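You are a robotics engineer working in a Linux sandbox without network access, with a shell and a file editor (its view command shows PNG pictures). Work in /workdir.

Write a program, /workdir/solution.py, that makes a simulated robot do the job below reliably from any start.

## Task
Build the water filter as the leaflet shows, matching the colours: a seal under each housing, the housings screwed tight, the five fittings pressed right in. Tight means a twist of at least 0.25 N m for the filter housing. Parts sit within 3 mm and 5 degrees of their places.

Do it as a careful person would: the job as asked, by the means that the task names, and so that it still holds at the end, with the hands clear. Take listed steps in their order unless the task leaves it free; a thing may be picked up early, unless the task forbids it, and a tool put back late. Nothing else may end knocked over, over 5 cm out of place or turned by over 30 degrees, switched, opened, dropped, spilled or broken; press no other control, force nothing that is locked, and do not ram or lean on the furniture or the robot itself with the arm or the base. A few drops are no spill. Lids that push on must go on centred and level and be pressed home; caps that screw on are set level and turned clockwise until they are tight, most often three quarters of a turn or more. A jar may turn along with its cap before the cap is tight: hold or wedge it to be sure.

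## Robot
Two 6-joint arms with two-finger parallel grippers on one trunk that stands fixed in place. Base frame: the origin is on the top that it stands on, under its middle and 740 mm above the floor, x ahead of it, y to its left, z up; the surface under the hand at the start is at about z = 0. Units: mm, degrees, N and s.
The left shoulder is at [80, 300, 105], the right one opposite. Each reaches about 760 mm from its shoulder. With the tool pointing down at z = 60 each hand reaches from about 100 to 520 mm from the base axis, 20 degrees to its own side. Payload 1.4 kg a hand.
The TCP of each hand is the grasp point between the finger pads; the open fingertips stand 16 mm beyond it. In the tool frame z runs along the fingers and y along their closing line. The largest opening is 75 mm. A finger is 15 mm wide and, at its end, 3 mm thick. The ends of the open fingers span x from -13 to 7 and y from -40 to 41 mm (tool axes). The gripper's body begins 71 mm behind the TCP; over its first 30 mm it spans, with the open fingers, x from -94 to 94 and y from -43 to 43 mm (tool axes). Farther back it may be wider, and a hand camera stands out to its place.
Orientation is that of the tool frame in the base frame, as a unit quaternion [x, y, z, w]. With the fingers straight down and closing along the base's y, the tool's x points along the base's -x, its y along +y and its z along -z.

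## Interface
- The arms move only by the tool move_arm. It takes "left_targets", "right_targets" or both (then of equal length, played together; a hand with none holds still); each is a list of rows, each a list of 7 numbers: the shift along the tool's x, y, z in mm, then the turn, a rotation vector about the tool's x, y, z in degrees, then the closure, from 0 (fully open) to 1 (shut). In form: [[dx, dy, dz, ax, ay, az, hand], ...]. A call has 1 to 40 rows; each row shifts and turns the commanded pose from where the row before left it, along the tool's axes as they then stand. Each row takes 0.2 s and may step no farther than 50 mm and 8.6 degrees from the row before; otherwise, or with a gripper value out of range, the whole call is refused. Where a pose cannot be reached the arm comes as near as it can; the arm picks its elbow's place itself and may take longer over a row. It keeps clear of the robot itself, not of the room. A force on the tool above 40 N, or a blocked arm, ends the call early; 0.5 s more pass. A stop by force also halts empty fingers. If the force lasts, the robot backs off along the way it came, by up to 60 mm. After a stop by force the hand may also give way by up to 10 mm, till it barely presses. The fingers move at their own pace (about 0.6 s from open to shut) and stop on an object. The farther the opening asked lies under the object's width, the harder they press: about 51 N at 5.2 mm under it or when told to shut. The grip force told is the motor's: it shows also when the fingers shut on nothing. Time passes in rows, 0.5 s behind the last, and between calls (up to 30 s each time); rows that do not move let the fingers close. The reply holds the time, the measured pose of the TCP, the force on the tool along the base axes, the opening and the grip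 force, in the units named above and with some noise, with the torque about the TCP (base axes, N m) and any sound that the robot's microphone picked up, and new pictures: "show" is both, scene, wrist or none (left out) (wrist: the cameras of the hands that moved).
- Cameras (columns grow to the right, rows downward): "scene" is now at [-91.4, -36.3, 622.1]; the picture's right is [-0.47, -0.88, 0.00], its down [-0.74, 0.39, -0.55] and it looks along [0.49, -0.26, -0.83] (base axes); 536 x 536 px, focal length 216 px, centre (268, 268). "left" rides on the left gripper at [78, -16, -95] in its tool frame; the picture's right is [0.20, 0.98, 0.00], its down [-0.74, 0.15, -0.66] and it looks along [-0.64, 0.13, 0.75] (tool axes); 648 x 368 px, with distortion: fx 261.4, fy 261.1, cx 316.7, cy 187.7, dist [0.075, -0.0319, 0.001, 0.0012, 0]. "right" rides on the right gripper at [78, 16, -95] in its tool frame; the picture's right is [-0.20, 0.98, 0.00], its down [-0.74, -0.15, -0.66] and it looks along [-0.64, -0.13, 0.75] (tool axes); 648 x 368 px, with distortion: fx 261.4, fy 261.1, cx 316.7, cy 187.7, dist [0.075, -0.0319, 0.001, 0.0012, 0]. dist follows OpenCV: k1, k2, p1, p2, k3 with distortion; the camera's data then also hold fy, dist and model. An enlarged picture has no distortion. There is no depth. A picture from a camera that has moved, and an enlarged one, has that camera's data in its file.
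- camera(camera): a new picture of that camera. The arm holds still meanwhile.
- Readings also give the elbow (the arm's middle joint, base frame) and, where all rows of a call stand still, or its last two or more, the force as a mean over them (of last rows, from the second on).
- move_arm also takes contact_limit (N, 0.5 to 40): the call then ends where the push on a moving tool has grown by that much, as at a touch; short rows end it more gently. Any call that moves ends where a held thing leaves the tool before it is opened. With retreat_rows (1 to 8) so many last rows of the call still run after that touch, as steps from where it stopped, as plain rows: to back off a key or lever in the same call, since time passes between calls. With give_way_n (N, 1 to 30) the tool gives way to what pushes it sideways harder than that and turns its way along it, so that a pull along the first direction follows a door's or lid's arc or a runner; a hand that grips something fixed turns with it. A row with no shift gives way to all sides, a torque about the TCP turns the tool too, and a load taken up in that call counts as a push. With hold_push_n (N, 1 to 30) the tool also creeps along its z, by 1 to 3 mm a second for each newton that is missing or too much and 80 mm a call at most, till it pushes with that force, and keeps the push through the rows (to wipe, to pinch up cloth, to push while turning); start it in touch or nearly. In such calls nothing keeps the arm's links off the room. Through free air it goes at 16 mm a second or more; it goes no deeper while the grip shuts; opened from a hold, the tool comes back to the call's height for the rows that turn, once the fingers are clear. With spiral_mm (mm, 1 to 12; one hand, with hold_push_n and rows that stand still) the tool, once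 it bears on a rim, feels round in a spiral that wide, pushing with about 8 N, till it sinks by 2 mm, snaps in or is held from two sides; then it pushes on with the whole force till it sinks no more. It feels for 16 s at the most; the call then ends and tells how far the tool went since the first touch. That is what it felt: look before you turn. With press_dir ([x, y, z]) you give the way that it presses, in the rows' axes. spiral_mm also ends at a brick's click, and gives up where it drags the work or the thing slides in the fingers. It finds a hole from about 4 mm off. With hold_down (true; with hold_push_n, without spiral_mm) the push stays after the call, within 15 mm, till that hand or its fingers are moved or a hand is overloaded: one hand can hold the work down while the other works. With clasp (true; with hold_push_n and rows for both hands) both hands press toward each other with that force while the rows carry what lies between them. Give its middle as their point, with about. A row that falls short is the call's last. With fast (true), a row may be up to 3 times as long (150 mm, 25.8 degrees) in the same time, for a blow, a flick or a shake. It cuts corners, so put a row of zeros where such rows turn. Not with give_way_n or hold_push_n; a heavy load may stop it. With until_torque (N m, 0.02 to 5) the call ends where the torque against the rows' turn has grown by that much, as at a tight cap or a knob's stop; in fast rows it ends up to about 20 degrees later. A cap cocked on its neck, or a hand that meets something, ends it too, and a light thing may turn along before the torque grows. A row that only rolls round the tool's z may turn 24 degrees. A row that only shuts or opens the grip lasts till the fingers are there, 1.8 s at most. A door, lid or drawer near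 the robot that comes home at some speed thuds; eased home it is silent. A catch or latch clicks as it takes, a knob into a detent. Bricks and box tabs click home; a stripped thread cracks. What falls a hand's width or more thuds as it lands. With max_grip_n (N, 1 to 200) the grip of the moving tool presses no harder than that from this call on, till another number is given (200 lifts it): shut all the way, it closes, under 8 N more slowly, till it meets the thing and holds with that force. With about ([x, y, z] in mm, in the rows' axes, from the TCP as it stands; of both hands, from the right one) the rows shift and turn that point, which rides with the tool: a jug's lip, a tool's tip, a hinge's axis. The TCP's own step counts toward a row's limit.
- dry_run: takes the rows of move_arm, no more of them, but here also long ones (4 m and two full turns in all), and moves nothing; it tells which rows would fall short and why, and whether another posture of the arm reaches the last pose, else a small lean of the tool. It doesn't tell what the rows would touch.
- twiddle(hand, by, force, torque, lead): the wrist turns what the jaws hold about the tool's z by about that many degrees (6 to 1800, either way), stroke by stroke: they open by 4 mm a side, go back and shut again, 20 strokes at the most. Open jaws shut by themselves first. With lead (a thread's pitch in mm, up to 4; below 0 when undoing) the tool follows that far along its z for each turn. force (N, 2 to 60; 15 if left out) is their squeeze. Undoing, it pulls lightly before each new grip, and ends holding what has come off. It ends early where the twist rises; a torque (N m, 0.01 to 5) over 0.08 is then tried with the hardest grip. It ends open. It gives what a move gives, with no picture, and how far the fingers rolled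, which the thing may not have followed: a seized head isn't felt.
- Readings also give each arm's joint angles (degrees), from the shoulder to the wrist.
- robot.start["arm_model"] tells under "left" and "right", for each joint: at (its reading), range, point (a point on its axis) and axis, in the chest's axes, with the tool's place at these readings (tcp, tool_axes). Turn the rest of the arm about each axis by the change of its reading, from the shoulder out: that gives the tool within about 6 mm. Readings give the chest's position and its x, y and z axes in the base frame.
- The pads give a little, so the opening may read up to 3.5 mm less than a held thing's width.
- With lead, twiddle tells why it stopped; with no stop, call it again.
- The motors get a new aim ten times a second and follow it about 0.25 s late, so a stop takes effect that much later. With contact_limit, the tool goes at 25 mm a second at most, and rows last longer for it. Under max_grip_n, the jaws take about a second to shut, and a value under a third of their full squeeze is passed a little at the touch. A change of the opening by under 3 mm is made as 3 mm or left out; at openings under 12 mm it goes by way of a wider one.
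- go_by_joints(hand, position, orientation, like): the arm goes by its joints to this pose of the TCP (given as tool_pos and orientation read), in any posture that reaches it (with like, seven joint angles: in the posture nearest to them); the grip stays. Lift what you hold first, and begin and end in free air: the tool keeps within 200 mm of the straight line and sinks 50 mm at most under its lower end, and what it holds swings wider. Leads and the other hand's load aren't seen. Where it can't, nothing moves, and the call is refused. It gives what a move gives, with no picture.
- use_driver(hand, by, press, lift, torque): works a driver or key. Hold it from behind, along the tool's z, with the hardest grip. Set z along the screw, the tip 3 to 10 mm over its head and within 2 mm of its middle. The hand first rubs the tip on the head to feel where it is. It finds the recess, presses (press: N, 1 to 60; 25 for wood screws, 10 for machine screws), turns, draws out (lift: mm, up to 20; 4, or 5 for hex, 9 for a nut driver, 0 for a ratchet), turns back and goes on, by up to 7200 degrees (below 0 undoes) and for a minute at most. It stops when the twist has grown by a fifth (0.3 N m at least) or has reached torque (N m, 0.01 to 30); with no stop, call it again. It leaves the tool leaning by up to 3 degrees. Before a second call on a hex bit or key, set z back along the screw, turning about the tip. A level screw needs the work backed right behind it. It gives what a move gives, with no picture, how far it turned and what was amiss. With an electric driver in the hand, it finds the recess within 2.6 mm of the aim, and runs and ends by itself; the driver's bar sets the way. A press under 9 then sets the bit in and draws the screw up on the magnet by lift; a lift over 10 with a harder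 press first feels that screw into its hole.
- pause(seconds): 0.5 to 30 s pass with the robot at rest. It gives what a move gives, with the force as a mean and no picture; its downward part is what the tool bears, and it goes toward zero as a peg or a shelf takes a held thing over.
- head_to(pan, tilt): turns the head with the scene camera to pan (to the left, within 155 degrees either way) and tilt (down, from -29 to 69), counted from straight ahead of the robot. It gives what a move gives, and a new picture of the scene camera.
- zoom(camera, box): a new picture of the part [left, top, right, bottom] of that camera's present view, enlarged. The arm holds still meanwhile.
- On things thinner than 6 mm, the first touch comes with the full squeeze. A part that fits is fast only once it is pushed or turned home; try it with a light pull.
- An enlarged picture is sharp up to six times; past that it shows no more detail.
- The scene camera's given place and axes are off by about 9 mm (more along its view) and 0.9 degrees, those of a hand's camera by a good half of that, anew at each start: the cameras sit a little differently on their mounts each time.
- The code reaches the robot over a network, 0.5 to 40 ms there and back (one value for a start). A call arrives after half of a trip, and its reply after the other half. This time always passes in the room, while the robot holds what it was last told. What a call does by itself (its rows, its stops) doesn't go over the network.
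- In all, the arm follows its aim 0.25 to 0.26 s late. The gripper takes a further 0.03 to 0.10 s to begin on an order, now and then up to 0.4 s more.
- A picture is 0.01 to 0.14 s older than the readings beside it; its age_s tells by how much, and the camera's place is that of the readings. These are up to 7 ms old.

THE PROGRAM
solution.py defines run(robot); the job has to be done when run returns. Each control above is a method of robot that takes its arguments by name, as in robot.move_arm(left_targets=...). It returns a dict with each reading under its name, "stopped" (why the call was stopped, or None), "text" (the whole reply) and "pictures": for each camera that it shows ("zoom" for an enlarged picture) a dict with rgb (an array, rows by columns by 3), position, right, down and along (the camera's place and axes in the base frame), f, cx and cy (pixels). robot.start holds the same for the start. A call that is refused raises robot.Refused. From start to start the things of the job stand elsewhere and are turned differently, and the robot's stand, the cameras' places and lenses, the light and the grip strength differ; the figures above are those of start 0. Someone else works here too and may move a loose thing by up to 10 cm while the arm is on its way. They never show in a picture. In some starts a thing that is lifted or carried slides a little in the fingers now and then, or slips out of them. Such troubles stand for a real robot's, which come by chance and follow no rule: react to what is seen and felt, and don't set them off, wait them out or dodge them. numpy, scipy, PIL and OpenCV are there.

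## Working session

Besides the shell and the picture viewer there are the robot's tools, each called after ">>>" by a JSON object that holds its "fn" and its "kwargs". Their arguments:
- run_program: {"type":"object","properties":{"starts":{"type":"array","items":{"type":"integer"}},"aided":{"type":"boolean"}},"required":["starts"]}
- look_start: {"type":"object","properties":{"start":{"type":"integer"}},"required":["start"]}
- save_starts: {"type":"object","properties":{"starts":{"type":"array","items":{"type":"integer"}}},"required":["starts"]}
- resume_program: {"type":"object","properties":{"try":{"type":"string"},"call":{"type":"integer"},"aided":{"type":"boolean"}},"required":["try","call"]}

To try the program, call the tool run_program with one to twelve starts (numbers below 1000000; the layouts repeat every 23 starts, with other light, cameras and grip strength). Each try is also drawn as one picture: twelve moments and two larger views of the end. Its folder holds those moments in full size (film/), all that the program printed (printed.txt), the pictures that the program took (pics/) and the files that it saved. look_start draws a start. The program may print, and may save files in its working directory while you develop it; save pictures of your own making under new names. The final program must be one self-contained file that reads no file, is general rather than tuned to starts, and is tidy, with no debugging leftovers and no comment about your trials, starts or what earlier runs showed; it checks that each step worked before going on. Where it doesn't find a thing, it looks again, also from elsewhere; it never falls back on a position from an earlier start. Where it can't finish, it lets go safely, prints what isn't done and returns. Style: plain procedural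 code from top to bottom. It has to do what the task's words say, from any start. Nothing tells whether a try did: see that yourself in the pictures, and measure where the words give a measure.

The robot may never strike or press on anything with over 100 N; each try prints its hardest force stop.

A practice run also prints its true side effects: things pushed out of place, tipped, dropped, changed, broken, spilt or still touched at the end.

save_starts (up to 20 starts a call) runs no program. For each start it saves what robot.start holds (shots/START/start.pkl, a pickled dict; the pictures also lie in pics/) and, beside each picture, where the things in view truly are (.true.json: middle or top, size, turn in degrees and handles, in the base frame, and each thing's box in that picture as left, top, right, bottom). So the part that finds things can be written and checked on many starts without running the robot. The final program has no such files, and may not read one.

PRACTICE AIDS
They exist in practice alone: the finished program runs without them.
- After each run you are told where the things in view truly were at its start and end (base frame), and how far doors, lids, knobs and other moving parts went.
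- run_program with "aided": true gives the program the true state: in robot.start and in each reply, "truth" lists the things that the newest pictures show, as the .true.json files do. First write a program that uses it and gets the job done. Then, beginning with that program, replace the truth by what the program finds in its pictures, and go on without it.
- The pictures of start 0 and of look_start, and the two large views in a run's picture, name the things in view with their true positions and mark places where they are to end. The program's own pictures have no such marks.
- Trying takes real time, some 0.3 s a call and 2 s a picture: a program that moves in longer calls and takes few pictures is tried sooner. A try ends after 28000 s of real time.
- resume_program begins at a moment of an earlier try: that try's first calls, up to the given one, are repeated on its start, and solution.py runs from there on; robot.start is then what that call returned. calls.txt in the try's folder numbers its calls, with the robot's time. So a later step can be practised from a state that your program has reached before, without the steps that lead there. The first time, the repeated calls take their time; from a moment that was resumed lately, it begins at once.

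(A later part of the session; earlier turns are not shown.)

```bash
cd /workdir; ls; wc -l src/*.py; cat src/a_geometry.py src/b_shapes.py
```

```text
build.py
dev
mont.py
pics
runs
shots
solution.py
src
start0
tab.py
   164 src/a_geometry.py
   177 src/b_shapes.py
   218 src/c_vision.py
    90 src/d_body.py
   125 src/e_paths.py
   209 src/f_motion.py
   155 src/g_survey.py
    71 src/h_calibrate.py
   212 src/i_grasps.py
   146 src/j_search.py
   118 src/k_handling.py
   245 src/l_mounting.py
    66 src/z_run.py
  1996 total
"""Builds the water filter: seals, cartridges, housings and fittings, in the leaflet's order.

Units are mm, rad and N. A pose is a 4x4 matrix; most helpers also take stacks of them.
"""
from types import SimpleNamespace

import cv2
import numpy as np
from scipy.optimize import least_squares
from scipy.sparse.csgraph import dijkstra
from scipy.spatial.transform import Rotation

DEG = np.pi / 180
UP = np.array([0., 0., 1.])
RNG = np.random.default_rng(0)
now = SimpleNamespace()  # the robot, its arms and what is known of the table


def require(condition, complaint):
    """Breaks off the present attempt unless the condition holds."""
    if not condition:
        raise RuntimeError(complaint)


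def attempt(step, *args):
    """Carries out a step and tells whether it went through."""
    try:
        step(*args)
    except RuntimeError as setback:
        print('Setback:', setback)
        print('   at', len(now.log), [f.name for f in traceback.extract_tb(setback.__traceback__)][1:-1])  #dbg
        return False
    return True


# ---------------------------------------------------------------- poses

def unit(v):
    return v / np.maximum(np.linalg.norm(v, axis=-1, keepdims=True), 1e-12)


def size(v):
    return np.linalg.norm(v, axis=-1)


def wrap(angle):
    return (angle + np.pi) % (2 * np.pi) - np.pi


def shift(x, y, z):
    x, y, z = np.broadcast_arrays(x, y, z)
    T = np.zeros(x.shape + (4, 4)) + np.eye(4)
    T[..., 0, 3], T[..., 1, 3], T[..., 2, 3] = x, y, z
    return T


def turn(axis, angle):
    angle = np.asarray(angle, float)
    i, j = (axis + 1) % 3, (axis + 2) % 3
    T = np.zeros(angle.shape + (4, 4)) + np.eye(4)
    T[..., i, i] = T[..., j, j] = np.cos(angle)
    T[..., j, i] = np.sin(angle)
    T[..., i, j] = -T[..., j, i]
    return T


def inv(T):
    S = np.zeros_like(T) + np.eye(4)
    S[..., :3, :3] = np.swapaxes(T[..., :3, :3], -1, -2)
    S[..., :3, 3:] = -S[..., :3, :3] @ T[..., :3, 3:]
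    return S


def apply(T, points):
    return np.asarray(points, float) @ T[:3, :3].T + T[:3, 3]


def twist(v):
    """The pose made of a shift v[:3] and a rotation vector v[3:]."""
    v = np.array(v, float)
    T = shift(v[..., 0], v[..., 1], v[..., 2])
    T[..., :3, :3] = Rotation.from_rotvec(v[..., 3:].reshape(-1, 3)).as_matrix().reshape(v.shape[:-1] + (3, 3))
    return T


def untwist(T):
    w = Rotation.from_matrix(T[..., :3, :3].reshape(-1, 3, 3)).as_rotvec().reshape(T.shape[:-2] + (3,))
    return np.concatenate([T[..., :3, 3], w], -1)


def levelled(T):
    """The nearest pose that stands flat on the table."""
    return shift(T[0, 3], T[1, 3], 0) @ turn(2, np.arctan2(T[1, 0], T[0, 0]))


def raised(T, height):
    return shift(0, 0, height) @ T


def angle_between(a, b):
    return np.arccos(np.clip((a * b).sum(-1), -1, 1))


# ---------------------------------------------------------------- the arms

SIDE = {'right': 1, 'left': -1}
AXES = [2, 1, 1, 1, 2, 0]
LINKS = [shift(0, 0, 0), shift(20, 0, 105), shift(0, 0, 264), shift(245, 0, 60), shift(74, 0, 0), shift(0, 0, 0)]
TOOL = shift(166.3, 0, -44) @ turn(1, 90 * DEG)
LOW = np.radians([-140, -88, -88, -88, -88, -118])
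HIGH = np.radians([140, 118, 85, 88, 88, 118])
MASSES = [(1, 1.5, (0, 0, 130)), (2, 1., (120, 0, 50)), (3, .45, (50, 0, 30)), (4, .4, (20, 0, 0)), (5, .7, (80, 0, -20))]
PARK = np.radians([0, -30, -20, 50, 0, 0])


def frames(hand, q):
    """The frames of the six joints and of the tool."""
    T, out = shift(60, -300 * SIDE[hand], 0), []
    for i in range(6):
        T = T @ LINKS[i] @ turn(AXES[i], q[..., i])
        out.append(T)
    return out + [T @ TOOL]


def forward(hand, q):
    return frames(hand, q)[6]


def inverse(hand, T):
    """Joint angles for tool poses, and the room left to the nearest limit (below 0: out of reach)."""
    x, y, z = T[..., :3, 0], T[..., :3, 1], T[..., :3, 2]
    wrist = T[..., :3, 3] - 166.3 * z - 44 * x - [60, -300 * SIDE[hand], 105]
    q1 = np.arctan2(wrist[..., 1], wrist[..., 0])
    c, s = np.cos(q1), np.sin(q1)
    q5 = np.arcsin(np.clip(z[..., 1] * c - z[..., 0] * s, -1, 1))
    pitch = np.arctan2(-z[..., 2], z[..., 0] * c + z[..., 1] * s)
    radius = size(wrist[..., :2])
    out, high = radius - 20 - 74 * np.cos(pitch), wrist[..., 2] + 74 * np.sin(pitch)
    span, fore = np.hypot(out, high), np.hypot(245, 60)
    at_shoulder = (264 ** 2 + span ** 2 - fore ** 2) / (2 * 264 * span)
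    at_elbow = (264 ** 2 + fore ** 2 - span ** 2) / (2 * 264 * fore)
    q2 = np.arctan2(out, high) - np.arccos(np.clip(at_shoulder, -1, 1))
    q3 = np.pi / 2 - np.arccos(np.clip(at_elbow, -1, 1)) + np.arctan2(60, 245)
    top = np.stack([np.sin(pitch) * c, np.sin(pitch) * s, np.cos(pitch)], -1)
    q6 = np.arctan2((y * top).sum(-1), -(x * top).sum(-1))
    q = np.stack([q1, q2, q3, wrap(pitch - q2 - q3), q5, q6], -1)
    room = np.minimum(np.minimum(q - LOW, HIGH - q).min(-1), (radius - 50) / 300)
    return q, np.where(abs(at_shoulder) > 1, -1, np.minimum(room, 78 * DEG - abs(q5)))


def jacobian(hand, q, point):
    """How a point on the tool (m) and the tool's turn (rad) follow each joint; a row for each joint."""
    F = frames(hand, q)
    axes = np.stack([F[i][..., :3, AXES[i]] for i in range(6)], -2)
    arms = np.stack([point - F[i][..., :3, 3] for i in range(6)], -2)
    return np.concatenate([np.cross(axes, arms) / 1000, axes], -1)


def gravity_load(hand, q):
    """The torque of the arm's own weight on each joint, in N m."""
    F, load = frames(hand, q), np.zeros(q.shape)
    for link, mass, centre in MASSES:
        load[..., :link + 1] -= 9.81 * mass * jacobian(hand, q, F[link][..., :3, :] @ (*centre, 1))[..., :link + 1, 2]
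    return load


# ---------------------------------------------------------------- the things of the job

# Colours as log(R/G), log(B/G) and a range of log brightness, all counted from the table's.
TINTS = {'table': (0, 0, -.62, .6), 'white': (.17, -.15, -.3, 2), 'black': (.1, -.05, -4, -.7),
         'red': (.85, -.17, -2, 2), 'orange': (.68, -.74, -2, 2), 'yellow': (.24, -.86, -2, 2),
         'wood': (.39, -.49, -2, 2), 'green': (-.42, -.55, -2, 2), 'blue': (-.27, .36, -2, 2),
         'clear': (-.16, .17, -.5, 2)}
COLOURS = list(TINTS) + ['brass', 'chrome', 'hole']
LOOKS_LIKE = {'brass': dict(wood=1, yellow=1, orange=1), 'clear': dict(blue=1), 'blue': dict(clear=.4),
              'yellow': dict(wood=.5), 'orange': dict(wood=.5), 'chrome': dict.fromkeys(TINTS, 1),
              'hole': dict(wood=1, black=1)}
MATCH = np.array([[LOOKS_LIKE.get(colour, {}).get(tint, tint == colour) for tint in TINTS] for colour in COLOURS], 'f')


def quads(rings, colour):
    faces = np.stack([rings[:-1, :-1], rings[:-1, 1:], rings[1:, 1:], rings[1:, :-1]], 2).reshape(-1, 4, 3)
    return faces, np.full(len(faces), COLOURS.index(colour))


def lathe(profile, colour, T=np.eye(4), sides=24):
    r, z = np.array(profile, float).T[..., None]
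    a = np.linspace(0, 2 * np.pi, sides + 1)
    return quads(apply(T, np.stack([r * np.cos(a), r * np.sin(a), z + 0 * a], -1)), colour)


def block(low, high, colour):
    square = [(1, 0), (1, 1), (0, 1), (0, 0), (1, 0)]
    rings = np.array([[(.5, .5, 0)] * 5, [(*s, 0) for s in square], [(*s, 1) for s in square], [(.5, .5, 1)] * 5])
    return quads(low + rings * np.subtract(high, low), colour)


def tube(path, radius, colour):
    """A pipe along a path in the y-z plane."""
    steps = unit(np.diff(path, axis=0))
    side = np.cross(unit(np.r_[steps[:1], steps[1:] + steps[:-1], steps[-1:]]), [1, 0, 0])
    a = np.linspace(0, 2 * np.pi, 17)[:, None]
    rings = path[:, None] + radius * (np.cos(a) * [1, 0, 0] + np.sin(a) * side[:, None])
    return quads(np.r_[0 * rings[:1] + path[0], rings, 0 * rings[:1] + path[-1]], colour)


def mesh(*pieces):
    """Faces with their normals and colours, and the edges between them."""
    faces, colour = (np.concatenate(x) for x in zip(*pieces))
    area = np.cross(faces[:, 2] - faces[:, 0], faces[:, 3] - faces[:, 1]) / 2
    normal = unit(area)
    corners, waiting, shared = np.round(faces * 50 + .123).astype(int), {}, []
    for face in range(len(faces)):
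        for k in range(4):
            a, b = corners[face, k].tobytes(), corners[face, (k + 1) % 4].tobytes()
            if a != b and (b, a) in waiting:
                shared.append((face, k, waiting.pop((b, a))))
            else:
                waiting[a, b] = face
    one, k, other = np.array(shared).T
    return dict(faces=faces, normal=normal, area=size(area), colour=colour, rough=.3, one=one, other=other,
                start=faces[one, k], end=faces[one, (k + 1) % 4],
                crease=((normal[one] * normal[other]).sum(1) < .65) | (colour[one] != colour[other]))


def can(radius, z0, z1, T=np.eye(4)):
    """A cylinder as an obstacle: its pose and half sizes."""
    return T @ shift(0, 0, (z0 + z1) / 2), np.array([radius, (z1 - z0) / 2])


def box(low, high):
    return shift(*np.add(low, high) / 2), np.subtract(high, low) / 2


def stem(radius):
    return [(0, 0), (radius - .8, 0), (radius, .8), (radius, 15)]


def across(width, heights, depths, spins=(0,), aside=0, spare=15, leans=(*range(-120, 121, 10), -45, 45), cost=0):
    """Grips across a thing's axis, which lies that deep beyond the TCP: tool pose, width, opening and cost."""
    return [(turn(2, spin * DEG) @ shift(0, aside, height) @ turn(1, (180 + lean) * DEG) @ shift(0, 0, -depth),
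             width, min(width + spare, 75), cost + .06 * depth)
            for spin in spins for height in heights for depth in depths for lean in leans]


def shape(pieces, solids, keys, anchor, least, grain, rests, grips=(), is_round=True):
    """A kind of thing. Its z axis points up when it is mounted, from its lowest point.

    It is sought as a patch of a key colour, of at least that area, round its anchor, in steps of grain.
    rests are the ways it can lie, as (tilt, spin) in degrees; it is laid down in one of the first two.
    """
    m = mesh(*pieces)
    points = np.concatenate([m['start'] + k / 6 * (m['end'] - m['start']) for k in range(7)])
    poses = [turn(1, tilt * DEG) @ turn(2, spin * DEG) for tilt, spin in rests]
    m.update(solids=solids, keys=[COLOURS.index(key) for key in keys.split()], anchor=np.array(anchor, float),
             least=least, grain=grain, grips=grips, round=is_round, centre=np.array([0, 0, points[:, 2].max() / 2]),
             reach=size(np.ptp(points, axis=0)) / 2, dots=points[np.unique(points // 12, axis=0, return_index=True)[1]],
             fine=points[np.unique(points // 4, axis=0, return_index=True)[1]],
             rests=[raised(T, -apply(T, points)[:, 2].min()) for T in poses])
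    return m


def cartridge(colour):
    profile = [(5.6, 0), (18.1, 0), (18.1, 8), (17.6, 8.1), (17.6, 86.9), (18.1, 87), (18.1, 95), (5.6, 95), (5.6, 0)]
    return shape([lathe(profile, colour, sides=32)], [can(18, 0, 95)], colour, (0, 0, 60), 600, 5, [(0, 0), (90, 0)],
                 across(36, (50,), (0,), spare=20) + across(36, (66, 82), (0,), spare=20, cost=.3))


NECKS = {colour: shift(87 * (k - 1), 30.5, 0) for k, colour in enumerate(['yellow', 'black', 'orange'])}
SOCKETS = {name: (shift(54 * (k - 2), -45.45, 0), colour, bore) for k, (name, colour, bore) in enumerate(
    [('elbow', 'blue', 5.05), ('gauge', 'black', 4.65), ('bung', 'red', 6.), ('knob', 'green', 3.75), ('spout', 'chrome', 6.9)])}
DECK, NECK_TOP, SPIGOT_TOP, SOCKET_TOP, RACK_TOP = 30., 44.8, 53., 47.8, 24.
RACK_HOLES = [(-83.5, -29.7, 7.), (-30, 25, 4.), (15, -29.5, 4.7), (50, 25, 6.3), (95, -29.5, 5.3)]
NOZZLE = shift(0, 0, 31) @ turn(0, 90 * DEG)
BEND = np.linspace(0, np.pi / 2, 7)
SWAN = np.r_[[(0, 0, 34)], np.c_[0 * BEND, 27 * np.cos(BEND) - 27, 104.3 + 27 * np.sin(BEND)],
             np.c_[0 * BEND, -43.3 - 17 * np.sin(BEND), 114.3 + 17 * np.cos(BEND)], [(0, -60.3, 99)]]

SHAPES = {
    'base': shape(
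        [lathe([(19.5, DECK), (22.7, DECK), (22.7, NECK_TOP), (19.5, NECK_TOP), (19.5, DECK)], colour, T, 32)
         for colour, T in NECKS.items()]
        + [lathe([(4.95, DECK), (4.95, 50), (3, SPIGOT_TOP), (0, SPIGOT_TOP)], colour, T, 16) for colour, T in NECKS.items()]
        + [lathe([(11.45, DECK), (11.45, SOCKET_TOP), (bore, SOCKET_TOP), (bore, DECK)], colour, T)
           for T, colour, bore in SOCKETS.values()],
        [box((-135, -68, 0), (135, 68, DECK))] + [can(22.7, 0, NECK_TOP, T) for T in NECKS.values()]
        + [can(5, 0, SPIGOT_TOP, T) for T in NECKS.values()] + [can(11.5, 0, SOCKET_TOP, T) for T, _, _ in SOCKETS.values()],
        'red', (0, -45.45, 42), 150, 3.5, [], is_round=False),
    'rack': shape(
        [block((-112, -47.3, 0), (112, 47.3, RACK_TOP), 'wood')]
        + [lathe([(r + more, 0), (r * more, 0)], colour, shift(x, y, RACK_TOP), 16)
           for x, y, r in RACK_HOLES[1:] for more, colour in ((1, 'wood'), (0, 'hole'))],
        [box((-112, -47.3, 0), (112, 47.3, RACK_TOP))], 'wood', (0, 0, RACK_TOP), 7000, 11, [(0, 0)], is_round=False),
    'board': shape([block((-120, -33, 0), (120, 33, 5), 'wood')],
                   [box((-120, -33, 0), (120, 33, 5))] + [can(26, 0, 16, shift(x, 0, 0)) for x in (-87, 0, 87)],
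                   'wood', (0, 0, 5), 3000, 11, [(0, 0)], is_round=False),
    'seal': shape(
        [lathe([(26.3 + 2.5 * np.sin(a), 2.5 - 2.6 * np.cos(a)) for a in np.arange(.5, 9) * np.pi / 4], 'red', sides=32)], [can(29, 0, 5)],
        'red', (0, 0, 5), 150, 2.2, [(0, 0)],
        [grip for lean in range(-30, 31, 10) for aside in (26, -26) for grip in across(
            4.7, (2 + abs(lean) / 8.5,), (16,), aside=aside, spare=13, leans=(lean,), cost=abs(lean) / 2.5 - 1)]),
    'yellow': cartridge('yellow'), 'black': cartridge('black'), 'orange': cartridge('orange'),
    'housing': shape(
        [lathe([(24.1, 14), (24.1, 0), (28.4, 0), (28.4, 14), (27.8, 14.1)], 'blue', sides=32),
         lathe([(27.8, 14.1), (27.8, 92)], 'clear', sides=32),
         lathe([(27.8, 92), (27.8, 103), (24.7, 106), (0, 106)], 'blue', sides=32),
         lathe([(0, 92), (24.1, 92), (24.1, 14)], 'clear', sides=32)],
        [can(28.3, 0, 106)], 'blue', (0, 0, 99), 350, 6, [(0, 0), (90, 0), (180, 0)],
        across(56, (50, 70), (0,), spare=19) + across(56, (36, 90), (0,), spare=19, cost=.5)),
    'elbow': shape(
        [lathe(stem(4.75) + [(8.9, 15), (8.9, 36.6), (5.9, 41), (0, 41)], 'blue'),
         lathe([(6.3, 0), (6.3, 23.2), (5.4, 24.2), (0, 24.2)], 'blue', NOZZLE)],
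        [can(4.75, 0, 15), can(9, 15, 41), can(6.3, 0, 24.2, NOZZLE)], 'blue', (0, 0, 29), 120, 2.5, [(90, 0), (90, 180)],
        across(33, (31,), (6, 10, 12.5), (0,), -7.6) + across(33, (31,), (6, 10, 12.5), (180,), 7.6)
        + across(18, (28,), (2, 8), (90, 270)), False),
    'gauge': shape(
        [lathe(stem(4.25) + [(6, 15), (6, 21)], 'brass'), lathe([(6, 21), (17, 21), (17, 37), (15.3, 37)], 'black', sides=32),
         lathe([(15.3, 37), (0, 37)], 'white', sides=32)],
        [can(5, 0, 21), can(17, 21, 37)], 'black white', (0, 0, 27), 100, 2.5, [(0, 0), (90, 0), (58, 0), (180, 0)],
        across(34, (29, 32), (3, 8, 11))),
    'bung': shape(
        [lathe(stem(5.45) + [(10, 15), (10, 29.5), (7.5, 32), (0, 32)], 'red')],
        [can(5.5, 0, 15), can(10.3, 15, 32)], 'red', (0, 0, 22), 100, 2.5, [(90, 0), (0, 0), (72, 0), (180, 0)],
        across(20.5, (22, 25), (6, 10, 12.5))),
    'knob': shape(
        [lathe(stem(3.3), 'brass'), lathe([(3.3, 15), (8.9, 15), (8.9, 21), (0, 21)], 'green'),
         lathe([(0, 21), (15, 21), (15, 34.3), (12.1, 38), (0, 38)], 'green', sides=6)],
        [can(3.3, 0, 15), can(9, 15, 21), can(15, 21, 38)], 'green', (0, 0, 29), 150, 3,
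        [(90, 30), (60, 0), (90, 0), (60, 30), (180, 0)],
        across(28, (28,), (3, 7, 11))),
    'spout': shape(
        [lathe(stem(6.5) + [(10, 15), (10, 31), (6.8, 34), (0, 34)], 'chrome'), tube(SWAN, 4.7, 'chrome')],
        [can(6.5, 0, 15), can(10, 15, 34), can(5, 34, 115), box((-5, -65, 118), (5, -5, 136)), can(5, 99, 125, shift(0, -60, 0))],
        '', (0, 0, 25), 100, 3, [(90, 0), (90, 180)],
        across(20, (26,), (8,), range(0, 360, 15), spare=22, leans=range(-90, 91, 10))
        + [grip for height in (48, 70, 92)
           for grip in across(9.4, (height,), (3,), range(0, 360, 15), spare=26, leans=range(-60, 91, 15), cost=height / 30)], False),
}
SHAPES['base']['rests'] = [np.eye(4)]
SHAPES['housing']['rough'] = .5
SHAPES['spout']['centre'] = np.array([0, 0, 25.])
```

```bash
cd /workdir; cat src/c_vision.py src/d_body.py
```

```text
# ---------------------------------------------------------------- pictures

def camera_pose(raw):
    pose = shift(*raw['position'])
    pose[:3, :3] = Rotation.from_matrix(np.c_[raw['right'], raw['down'], raw['along']]).as_matrix()
    return pose


def picture(raw):
    """An undistorted picture with a colour label for each pixel; 'known' marks what has been accounted for."""
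    rgb, f, centre = raw['rgb'], raw['f'], np.array([raw['cx'], raw['cy']]) - .5
    if 'dist' in raw:
        lens, ideal = (np.array([[f, 0, centre[0]], [0, fy, centre[1]], [0, 0, 1]]) for fy in (raw['fy'], f))
        maps = cv2.initUndistortRectifyMap(lens, np.array(raw['dist'], float), None, ideal, rgb.shape[1::-1], cv2.CV_32FC1)
        rgb = cv2.remap(rgb, *maps, cv2.INTER_CUBIC, borderMode=cv2.BORDER_REPLICATE)
    image = cv2.GaussianBlur(rgb.astype('f'), (0, 0), .7)
    log = np.log(cv2.GaussianBlur(image, (0, 0), .7) + 4)
    tint = np.dstack([log[..., 0] - log[..., 1], log[..., 2] - log[..., 1], log.max(2)])
    some, table = tint[::4, ::4].reshape(-1, 3), np.array([-.28, .11, 4.7], 'f')
    for _ in range(3):
        like = (size(some[:, :2] - table[:2]) < .1) & (some[:, 2] > 4.1)
        if like.mean() > .06:
            table = (np.median(some[like], 0) * 3 + [-.28, .11, 4.7]).astype('f') / 4
    u, v, light = cv2.split(tint - table)
    label, best = np.zeros(u.shape, np.uint8), np.full(u.shape, np.inf, 'f')
    for k, (u0, v0, dark, bright) in enumerate(TINTS.values()):
        miss = (u - u0) ** 2 + (v - v0) ** 2 + (light - np.clip(light, dark, bright)) ** 2
        label[miss < best] = k
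        best = np.minimum(best, miss)
    return dict(image=image, label=label, f=f, centre=centre, pose=camera_pose(raw),
                screens=[], known=np.zeros_like(label), shadow=np.zeros_like(label))


def pixel(p, points):
    return points[..., :2] / np.maximum(points[..., 2:], 1) * p['f'] + p['centre']


def labels(p, uv, layer='label'):
    flat = uv.reshape(len(uv), -1, 2).astype('f')
    return cv2.remap(p[layer], flat, None, cv2.INTER_NEAREST).reshape(uv.shape[:-1])


def in_view(p, uv, border=4):
    return ((uv > border) & (uv < np.array(p['label'].shape[::-1]) - 1 - border)).all(-1)


def on_plane(p, uv, z):
    """Where the rays through the pixels uv come down to the height z."""
    ray = np.concatenate([(uv - p['centre']) / p['f'], np.ones(uv.shape[:-1] + (1,))], -1) @ p['pose'][:3, :3].T
    return p['pose'][:3, 3] + ray * (z - p['pose'][2, 3]) / np.minimum(ray[..., 2:], -1e-3)


def screen(p, faces):
    """Those of the faces, given in the camera's frame, that can hide something: their planes and boxes."""
    normal = np.cross(faces[:, 2] - faces[:, 0], faces[:, 3] - faces[:, 1])
    level = (normal * faces[:, 0]).sum(1)
    front = (level < 0) & (faces[..., 2].max(1) > 1)
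    faces, uv = faces[front], pixel(p, faces[front])
    sides = np.cross(faces, np.roll(faces, -1, 1))
    return np.concatenate([normal[front, None], sides], 1), level[front], uv.min(1), uv.max(1)


def hidden(p, points, screens):
    """Which points, given in the camera's frame, lie behind one of the screens."""
    behind, uv, nearer = np.zeros(len(points), bool), pixel(p, points), points - .4 * unit(points)
    for planes, level, low, high in screens:
        near = (low < uv.max(0, initial=0)).all(1) & (high > uv.min(0, initial=9999)).all(1)
        if near.any():
            reach = (planes[near].reshape(-1, 3) @ nearer.T).reshape(near.sum(), 5, -1)
            behind |= ((reach[:, 0] < level[near, None]) & (reach[:, 1:].max(1) <= 0)).any(0)
    return behind


def outline(m, T, p, count=220):
    """Points on the visible edges of mesh m at pose T in the camera's frame, with their outward normals."""
    facing = ((inv(T)[:3, 3] - m['faces'][:, 0]) * m['normal']).sum(1) > 0
    one, other = facing[m['one']], facing[m['other']]
    edge = np.nonzero((one != other) | (one & m['crease']))[0]
    a, b = apply(T, m['start'][edge]), apply(T, m['end'][edge])
    along = pixel(p, b) - pixel(p, a)
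    ends = np.r_[0, np.cumsum(size(along) * (a[:, 2] > 15) * (b[:, 2] > 15) * in_view(p, pixel(p, (a + b) / 2), -300))]
    step = np.clip(ends[-1] / count, 2.5, 9 if count > 100 else 99)
    marks = np.arange(step / 2, ends[-1], step)
    k = np.searchsorted(ends, marks) - 1
    edge, points = edge[k], a[k] + ((marks - ends[k]) / (ends[k + 1] - ends[k]))[:, None] * (b - a)[k]
    normal = unit(along[k])[:, ::-1] * [-1, 1] * np.where(one[edge], 1, -1)[:, None]
    own = ~hidden(p, points, [screen(p, apply(T, m['faces'][facing]))])
    seen = own & in_view(p, pixel(p, points)) & ~hidden(p, points, p['screens'] if count > 100 else [])
    edge = edge[seen]
    return dict(points=apply(inv(T), points[seen]), normal=normal[seen], rim=(one != other)[edge], step=step,
                colour=m['colour'][np.where(one, m['one'], m['other'])[edge]], share=seen.sum() / max(own.sum(), 1))


def find_edges(p, uv, c, reach):
    """For each point of an outline: the offset to the likeliest edge across it, and how sure that is."""
    h = max(.5, reach / 14)
    s = np.arange(-reach - 2 * h, reach + 2.1 * h, h)
    line = (uv[:, None] + c['normal'][:, None] * s[:, None]).astype('f')
    aside = (c['normal'][:, None, ::-1] * [1, -1]).astype('f')
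    values = sum(cv2.remap(p['image'], line + k * aside, None, cv2.INTER_LINEAR, borderMode=cv2.BORDER_REPLICATE) for k in (-1, 0, 1))
    slope = size(values[:, 2:] - values[:, :-2]) / (6 * h)
    depth = c['normal'][:, None] * max(2, reach / 5)
    inside, outside = (MATCH[c['colour'][:, None], labels(p, line[:, 2:-2] + k * depth)] for k in (-1, 1))
    fit = (.12 + .88 * inside) * (1 - .4 * outside * c['rim'][:, None])
    peak = (slope[:, 1:-1] >= slope[:, :-2]) & (slope[:, 1:-1] > slope[:, 2:])
    best = (np.sqrt(slope[:, 1:-1]) * peak * fit * np.exp(-(s[2:-2] / reach) ** 2)).argmax(1)
    row = np.arange(len(best))
    before, at, after = (slope[row, best + k] for k in range(3))
    offset = s[best + 2] + h * np.clip(.5 * (before - after) / np.minimum(before - 2 * at + after, -1e-6), -1, 1)
    return offset, np.clip((at - 1.2) / 4, 0, 1) * peak[row, best] * (.2 + .8 * inside[row, best])


def belief(T, centre, spread, spins=False):
    """Information on a thing's own twist, from spreads (mm, degrees) along the axes that T is given in."""
    R = T[:3, :3]
    A = np.block([[R, R @ np.cross(np.eye(3), centre).T], [np.zeros((3, 3)), R]])
    A[:, 5] *= not spins
    A /= (np.array(spread) * [1, 1, 1, DEG, DEG, DEG])[:, None]
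    return A.T @ A


def track(m, T, p, reaches, prior=np.zeros((6, 6)), believed=None):
    """Fits mesh m to the picture's edges, from pose T in the camera's frame; reaches are search widths in mm.

    Returns the pose, the share of the outline that was found, and the information on the pose.
    """
    believed, score, info = T if believed is None else believed, 0., np.zeros((6, 6))
    for reach in reaches:
        c = outline(m, T, p)
        if len(c['points']) < 12:
            return T, 0., np.zeros((6, 6))
        points, normal = c['points'], c['normal']
        at = apply(T, points)
        scale = p['f'] / np.median(at[:, 2])
        offset, sure = find_edges(p, pixel(p, at), c, max(reach * scale, 2))
        target = (pixel(p, at) * normal).sum(1) + offset
        slack = max(.7, m['rough'] * scale, reach * scale / 4)
        for _ in range(4):
            at = apply(T, points)
            miss = target - (pixel(p, at) * normal).sum(1)
            pull = np.c_[normal, -(normal * at[:, :2]).sum(1) / at[:, 2]] * p['f'] / at[:, 2:] @ T[:3, :3]
            J = np.c_[pull, np.cross(points, pull)]
            weight = sure / (1 + (miss / slack) ** 2) ** 2
            JW = J.T * weight * min(1, c['step'] / 4) / (1 + (.3 * scale) ** 2)
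            info = JW @ J
            damping = np.diag([.02] * 3 + [100] * 3)
            T = T @ twist(np.linalg.solve(info + prior + damping, JW @ miss - prior @ untwist(inv(believed) @ T)))
        score = np.average(sure * np.exp(-(miss / slack / 1.5) ** 2), weights=1 + c['rim'])
    return T, score * min(1, .4 + 1.2 * c['share']), info


def settle(kind, T, p, reaches, spread=(50, 50, .5, 1, 1, 90)):
    """Fits a thing that rests near the pose T; poses are in the base frame."""
    m, view = SHAPES[kind], inv(p['pose'])
    T, score, _ = track(m, view @ T, p, reaches, belief(T, m['centre'], spread, m['round']))
    return score, p['pose'] @ T


def agreement(p, kind, T):
    """How much of a thing at the pose T the picture would show, and which share of that has the thing's colour."""
    m, S = SHAPES[kind], inv(p['pose']) @ T
    points = apply(S, m['faces'].mean(1))
    uv = pixel(p, points)[None]
    facing = m['area'] * np.maximum(-(unit(points) * (m['normal'] @ S[:3, :3].T)).sum(1), 0)
    shown = facing * (in_view(p, uv) & (labels(p, uv, 'shadow') == 0))[0] * (points[:, 2] > 30) * ~hidden(p, points, p['screens'])
    return shown.sum() / facing.sum(), MATCH[m['colour'], labels(p, uv)[0]] @ shown / max(shown.sum(), 1)


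def patches(m, key, p, near, within):
    """Groups of pixels where a thing's anchor may be, going by its colour."""
    mask = (MATCH[key] == 1).astype(np.uint8)[p['label']] > p['known']
    mask = cv2.morphologyEx(mask.astype(np.uint8), cv2.MORPH_OPEN, np.ones((3, 3), np.uint8))
    _, groups, stats, middles = cv2.connectedComponentsWithStats(mask)
    spots = on_plane(p, middles, m['anchor'][2] / 2)
    scales = p['f'] / np.maximum(apply(inv(p['pose']), spots)[:, 2], 30)
    areas = stats[1:, 4] / scales[1:] ** 2
    for k in np.nonzero((areas > m['least']) & (areas < 30 * m['reach'] ** 2))[0] + 1:
        v, u = np.nonzero(groups[stats[k, 1]:, stats[k, 0]:][:stats[k, 3], :stats[k, 2]] == k)
        area = np.zeros(stats[k, 3:1:-1], np.uint8)
        cv2.fillConvexPoly(area, cv2.convexHull(np.c_[u, v].astype(np.int32)), 1)
        step = max(1, int(m['grain'] * scales[k] * .8))
        uv = np.argwhere(area[::step, ::step])[:, ::-1] * step + stats[k, :2]
        uv = uv[size(on_plane(p, uv, m['anchor'][2] / 2)[:, :2] - near[:2]) < within + m['anchor'][2] / 2]
        for piece in np.array_split(uv, 1 + len(uv) // 800)[:4]:
            if len(piece):
                yield piece


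def detect(kind, p, near, within, floor=0, tries=8, loose=.5):
    """Likely poses of a thing in a picture, with their scores, the best first."""
    m, view, guesses = SHAPES[kind], inv(p['pose']), []
    for uv in [uv for key in m['keys'] for uv in patches(m, key, p, near, within)]:
        for rest in raised(np.array(m['rests']), floor):
            steps = 1 if m['round'] and abs(rest[2, 2]) > .99 else int(np.clip(m['reach'] * 3 / m['grain'], 18, 72))
            spots = on_plane(p, uv, apply(rest, m['anchor'])[2])
            middle = spots.mean(0)
            moves = ((spots - middle) @ view[:3, :3].T)[:, None]
            for yaw in np.arange(steps) * 2 * np.pi / steps:
                T = turn(2, yaw) @ rest
                T = shift(*middle - apply(T, m['anchor'])) @ T
                c = outline(m, view @ T, p, 70)
                if c['rim'].sum() > 10:
                    at = (apply(view @ T, c['points']) + moves).astype('f')
                    edge, depth = pixel(p, at), c['normal'] * m['grain'] * .7 * p['f'] / at[0, 0, 2]
                    inside, outside = (MATCH[c['colour'], labels(p, edge + k * depth)] for k in (-1, 1))
                    fit = np.maximum(inside * (1 - .7 * outside * c['rim']), .4 * labels(p, edge - depth, 'known')).mean(1)
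                    guesses.append((fit.max(), shift(*spots[fit.argmax()] - middle) @ T))
    found, tried = [], []
    for fit, T in sorted(guesses, key=lambda g: -g[0]):
        if fit < .25 or len(tried) >= tries:
            break
        close = [S for S in tried if size(apply(S, m['centre']) - apply(T, m['centre'])) < m['reach'] * .6]
        if len(close) < 4 and all(size(untwist(inv(S) @ T)[3:]) > 25 * DEG for S in close):
            tried.append(T)
            found.append(settle(kind, T, p, m['grain'] * np.array([2.2, 1.5, 1, .6, .3]), (50, 50, loose, loose, loose, 90)))
    return sorted(found, key=lambda g: -g[0])


# ---------------------------------------------------------------- the robot's body and what it must keep off

# The finger along the tool's z: where its sloping edge lies and how thick it is.
FINGER_Z = np.array([-62, -50, -40, -20, 0, 16.])
FINGER_BACK = np.array([-94, -92, -62, -38, -20, -7.5])
FINGER_THICK = np.array([27, 27, 22, 14, 8, 3.])


def finger_balls():
    balls = []
    for z in (14.5, 10, 4, -3, -11, -20, -31, -43, -53):
        r, back = np.interp(z, FINGER_Z, FINGER_THICK) / 2, np.interp(z, FINGER_Z, FINGER_BACK)
        count = int(np.ceil((7 - back - 2 * r) / max(1.7 * r, 6))) + 1
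        balls += [(x, r, z, r) for x in np.linspace(back + r, 7 - r, count)]
    return np.array(balls)


FINGER = finger_balls()
PALM = np.array([(x, y, -73, 13) for x in (-83, -57, -30, -4) for y in (-32, 0, 32)]
                + [(-44, 0, z, 32) for z in (-105, -135, -166)]
                + [(-75, 0, -92, 19), (10, 5, -103, 8), (35, 9, -101, 8), (58, 13, -99, 8), (83, 17, -99, 18)])
ARM = [(1, (0, 0, z), 38) for z in (0, 55, 105, 155, 205)] + [(1, (0, 0, 264), 52), (2, (35, 0, 45), 52)] \
    + [(2, (x, 0, 60), 35) for x in (95, 145, 195)] + [(2, (245, 0, 60), 44), (3, (35, 0, 45), 36), (3, (74, 0, 60), 42)]
FIXTURES = [can(30, 0, 450, turn(1, -17 * DEG)), can(56, 0, 14), can(42, 0, 50)] + [
    solid for y in (-300, 300) for solid in (box((24, y - 100, 0), (96, y + 100, 8)), can(44, 0, 70, shift(60, y, 0)))]
# The fixtures with the room that the robot keeps round them by itself.
BODY = [can(46, 0, 450, turn(1, -17 * DEG)), can(66, -200, 52)] + [
    solid for y in (-300, 300) for solid in (box((8, y - 122, -200), (112, y + 122, 28)), can(64, 0, 90, shift(60, y, 0)))]


def hand_balls(hand, opening):
    """Balls (x, y, z, radius) that fill the hand, in the tool's frame; the fingers come first."""
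    finger = FINGER + [0, opening / 2, 0, 0]
    return np.r_[finger, finger * [1, -1, 1, 1], PALM * [1, SIDE[hand], 1, 1]]


def body_balls(hand, q, balls):
    """Centres and radii of the given balls on the tool and of the arm's balls, for a stack of postures."""
    F = frames(hand, q)
    arm = np.stack([F[link][..., :3, :] @ (*centre, 1) for link, centre, _ in ARM], -2)
    tool = balls[:, :3] @ np.swapaxes(F[6][..., :3, :3], -1, -2) + F[6][..., None, :3, 3]
    return np.concatenate([tool, arm], -2), np.r_[balls[:, 3], [r for _, _, r in ARM]]


def hand_faces(opening):
    """The hand as its own camera sees it, a little oversize, in the tool's frame."""
    faces = [block((-94, -50, -84), (11, 50, -61), 'black')[0]]
    for side in (1, -1):
        rings = np.array([[(9, -.8, z), (9, t + 2.5, z), (x - 2, t + 2.5, z), (x - 2, -.8, z), (9, -.8, z)]
                          for z, x, t in zip(FINGER_Z + [0, 0, 0, 0, 0, 3], FINGER_BACK, FINGER_THICK)])
        rings = np.r_[rings, 0 * rings[:1] + rings[-1].mean(0)] + [0, opening / 2, 0]
        faces.append(quads(rings * [1, side, 1], 'black')[0][:, ::side])
    return np.concatenate(faces)


def distance(solid, points):
    T, half = solid
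    local = (points - T[:3, 3]) @ T[:3, :3]
    if len(half) == 1:
        return size(local) - half[0]
    if len(half) == 2:
        local = np.stack([size(local[..., :2]), local[..., 2]], -1)
    over = abs(local) - half
    return size(np.maximum(over, 0)) + np.minimum(over.max(-1), 0)


def solids_of(kind, T):
    return [(T @ S, half) for S, half in SHAPES[kind]['solids']]


def cover(p, centres, radii, mask):
    """Marks in mask where balls lie in the picture."""
    ring = np.array([(np.cos(a), np.sin(a)) for a in np.arange(12) * np.pi / 6])
    for centre, r in zip(apply(inv(p['pose']), centres), radii):
        if centre[2] > r + 20:
            across = unit(np.cross(centre, (0, 1, 0)))
            rim = centre + 1.04 * r * ring @ np.array([across, np.cross(unit(centre), across)])
            cv2.fillConvexPoly(mask, np.clip(pixel(p, rim), -9000, 9000).astype(np.int32), 1)


def cover_solids(p, solids, margin, mask):
    a = np.arange(16) * np.pi / 8
    for T, half in solids:
        h = half + margin
        foot = h[0] * np.c_[np.cos(a), np.sin(a)] if len(h) == 2 else h[:2] * [(1, 1), (1, -1), (-1, 1), (-1, -1)]
        corners = apply(inv(p['pose']) @ T, [(x, y, z) for x, y in foot for z in (-h[-1], h[-1])])
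        if corners[:, 2].min() > 20:
            cv2.fillConvexPoly(mask, cv2.convexHull(np.clip(pixel(p, corners), -9000, 9000).astype(np.int32)), 1)
```

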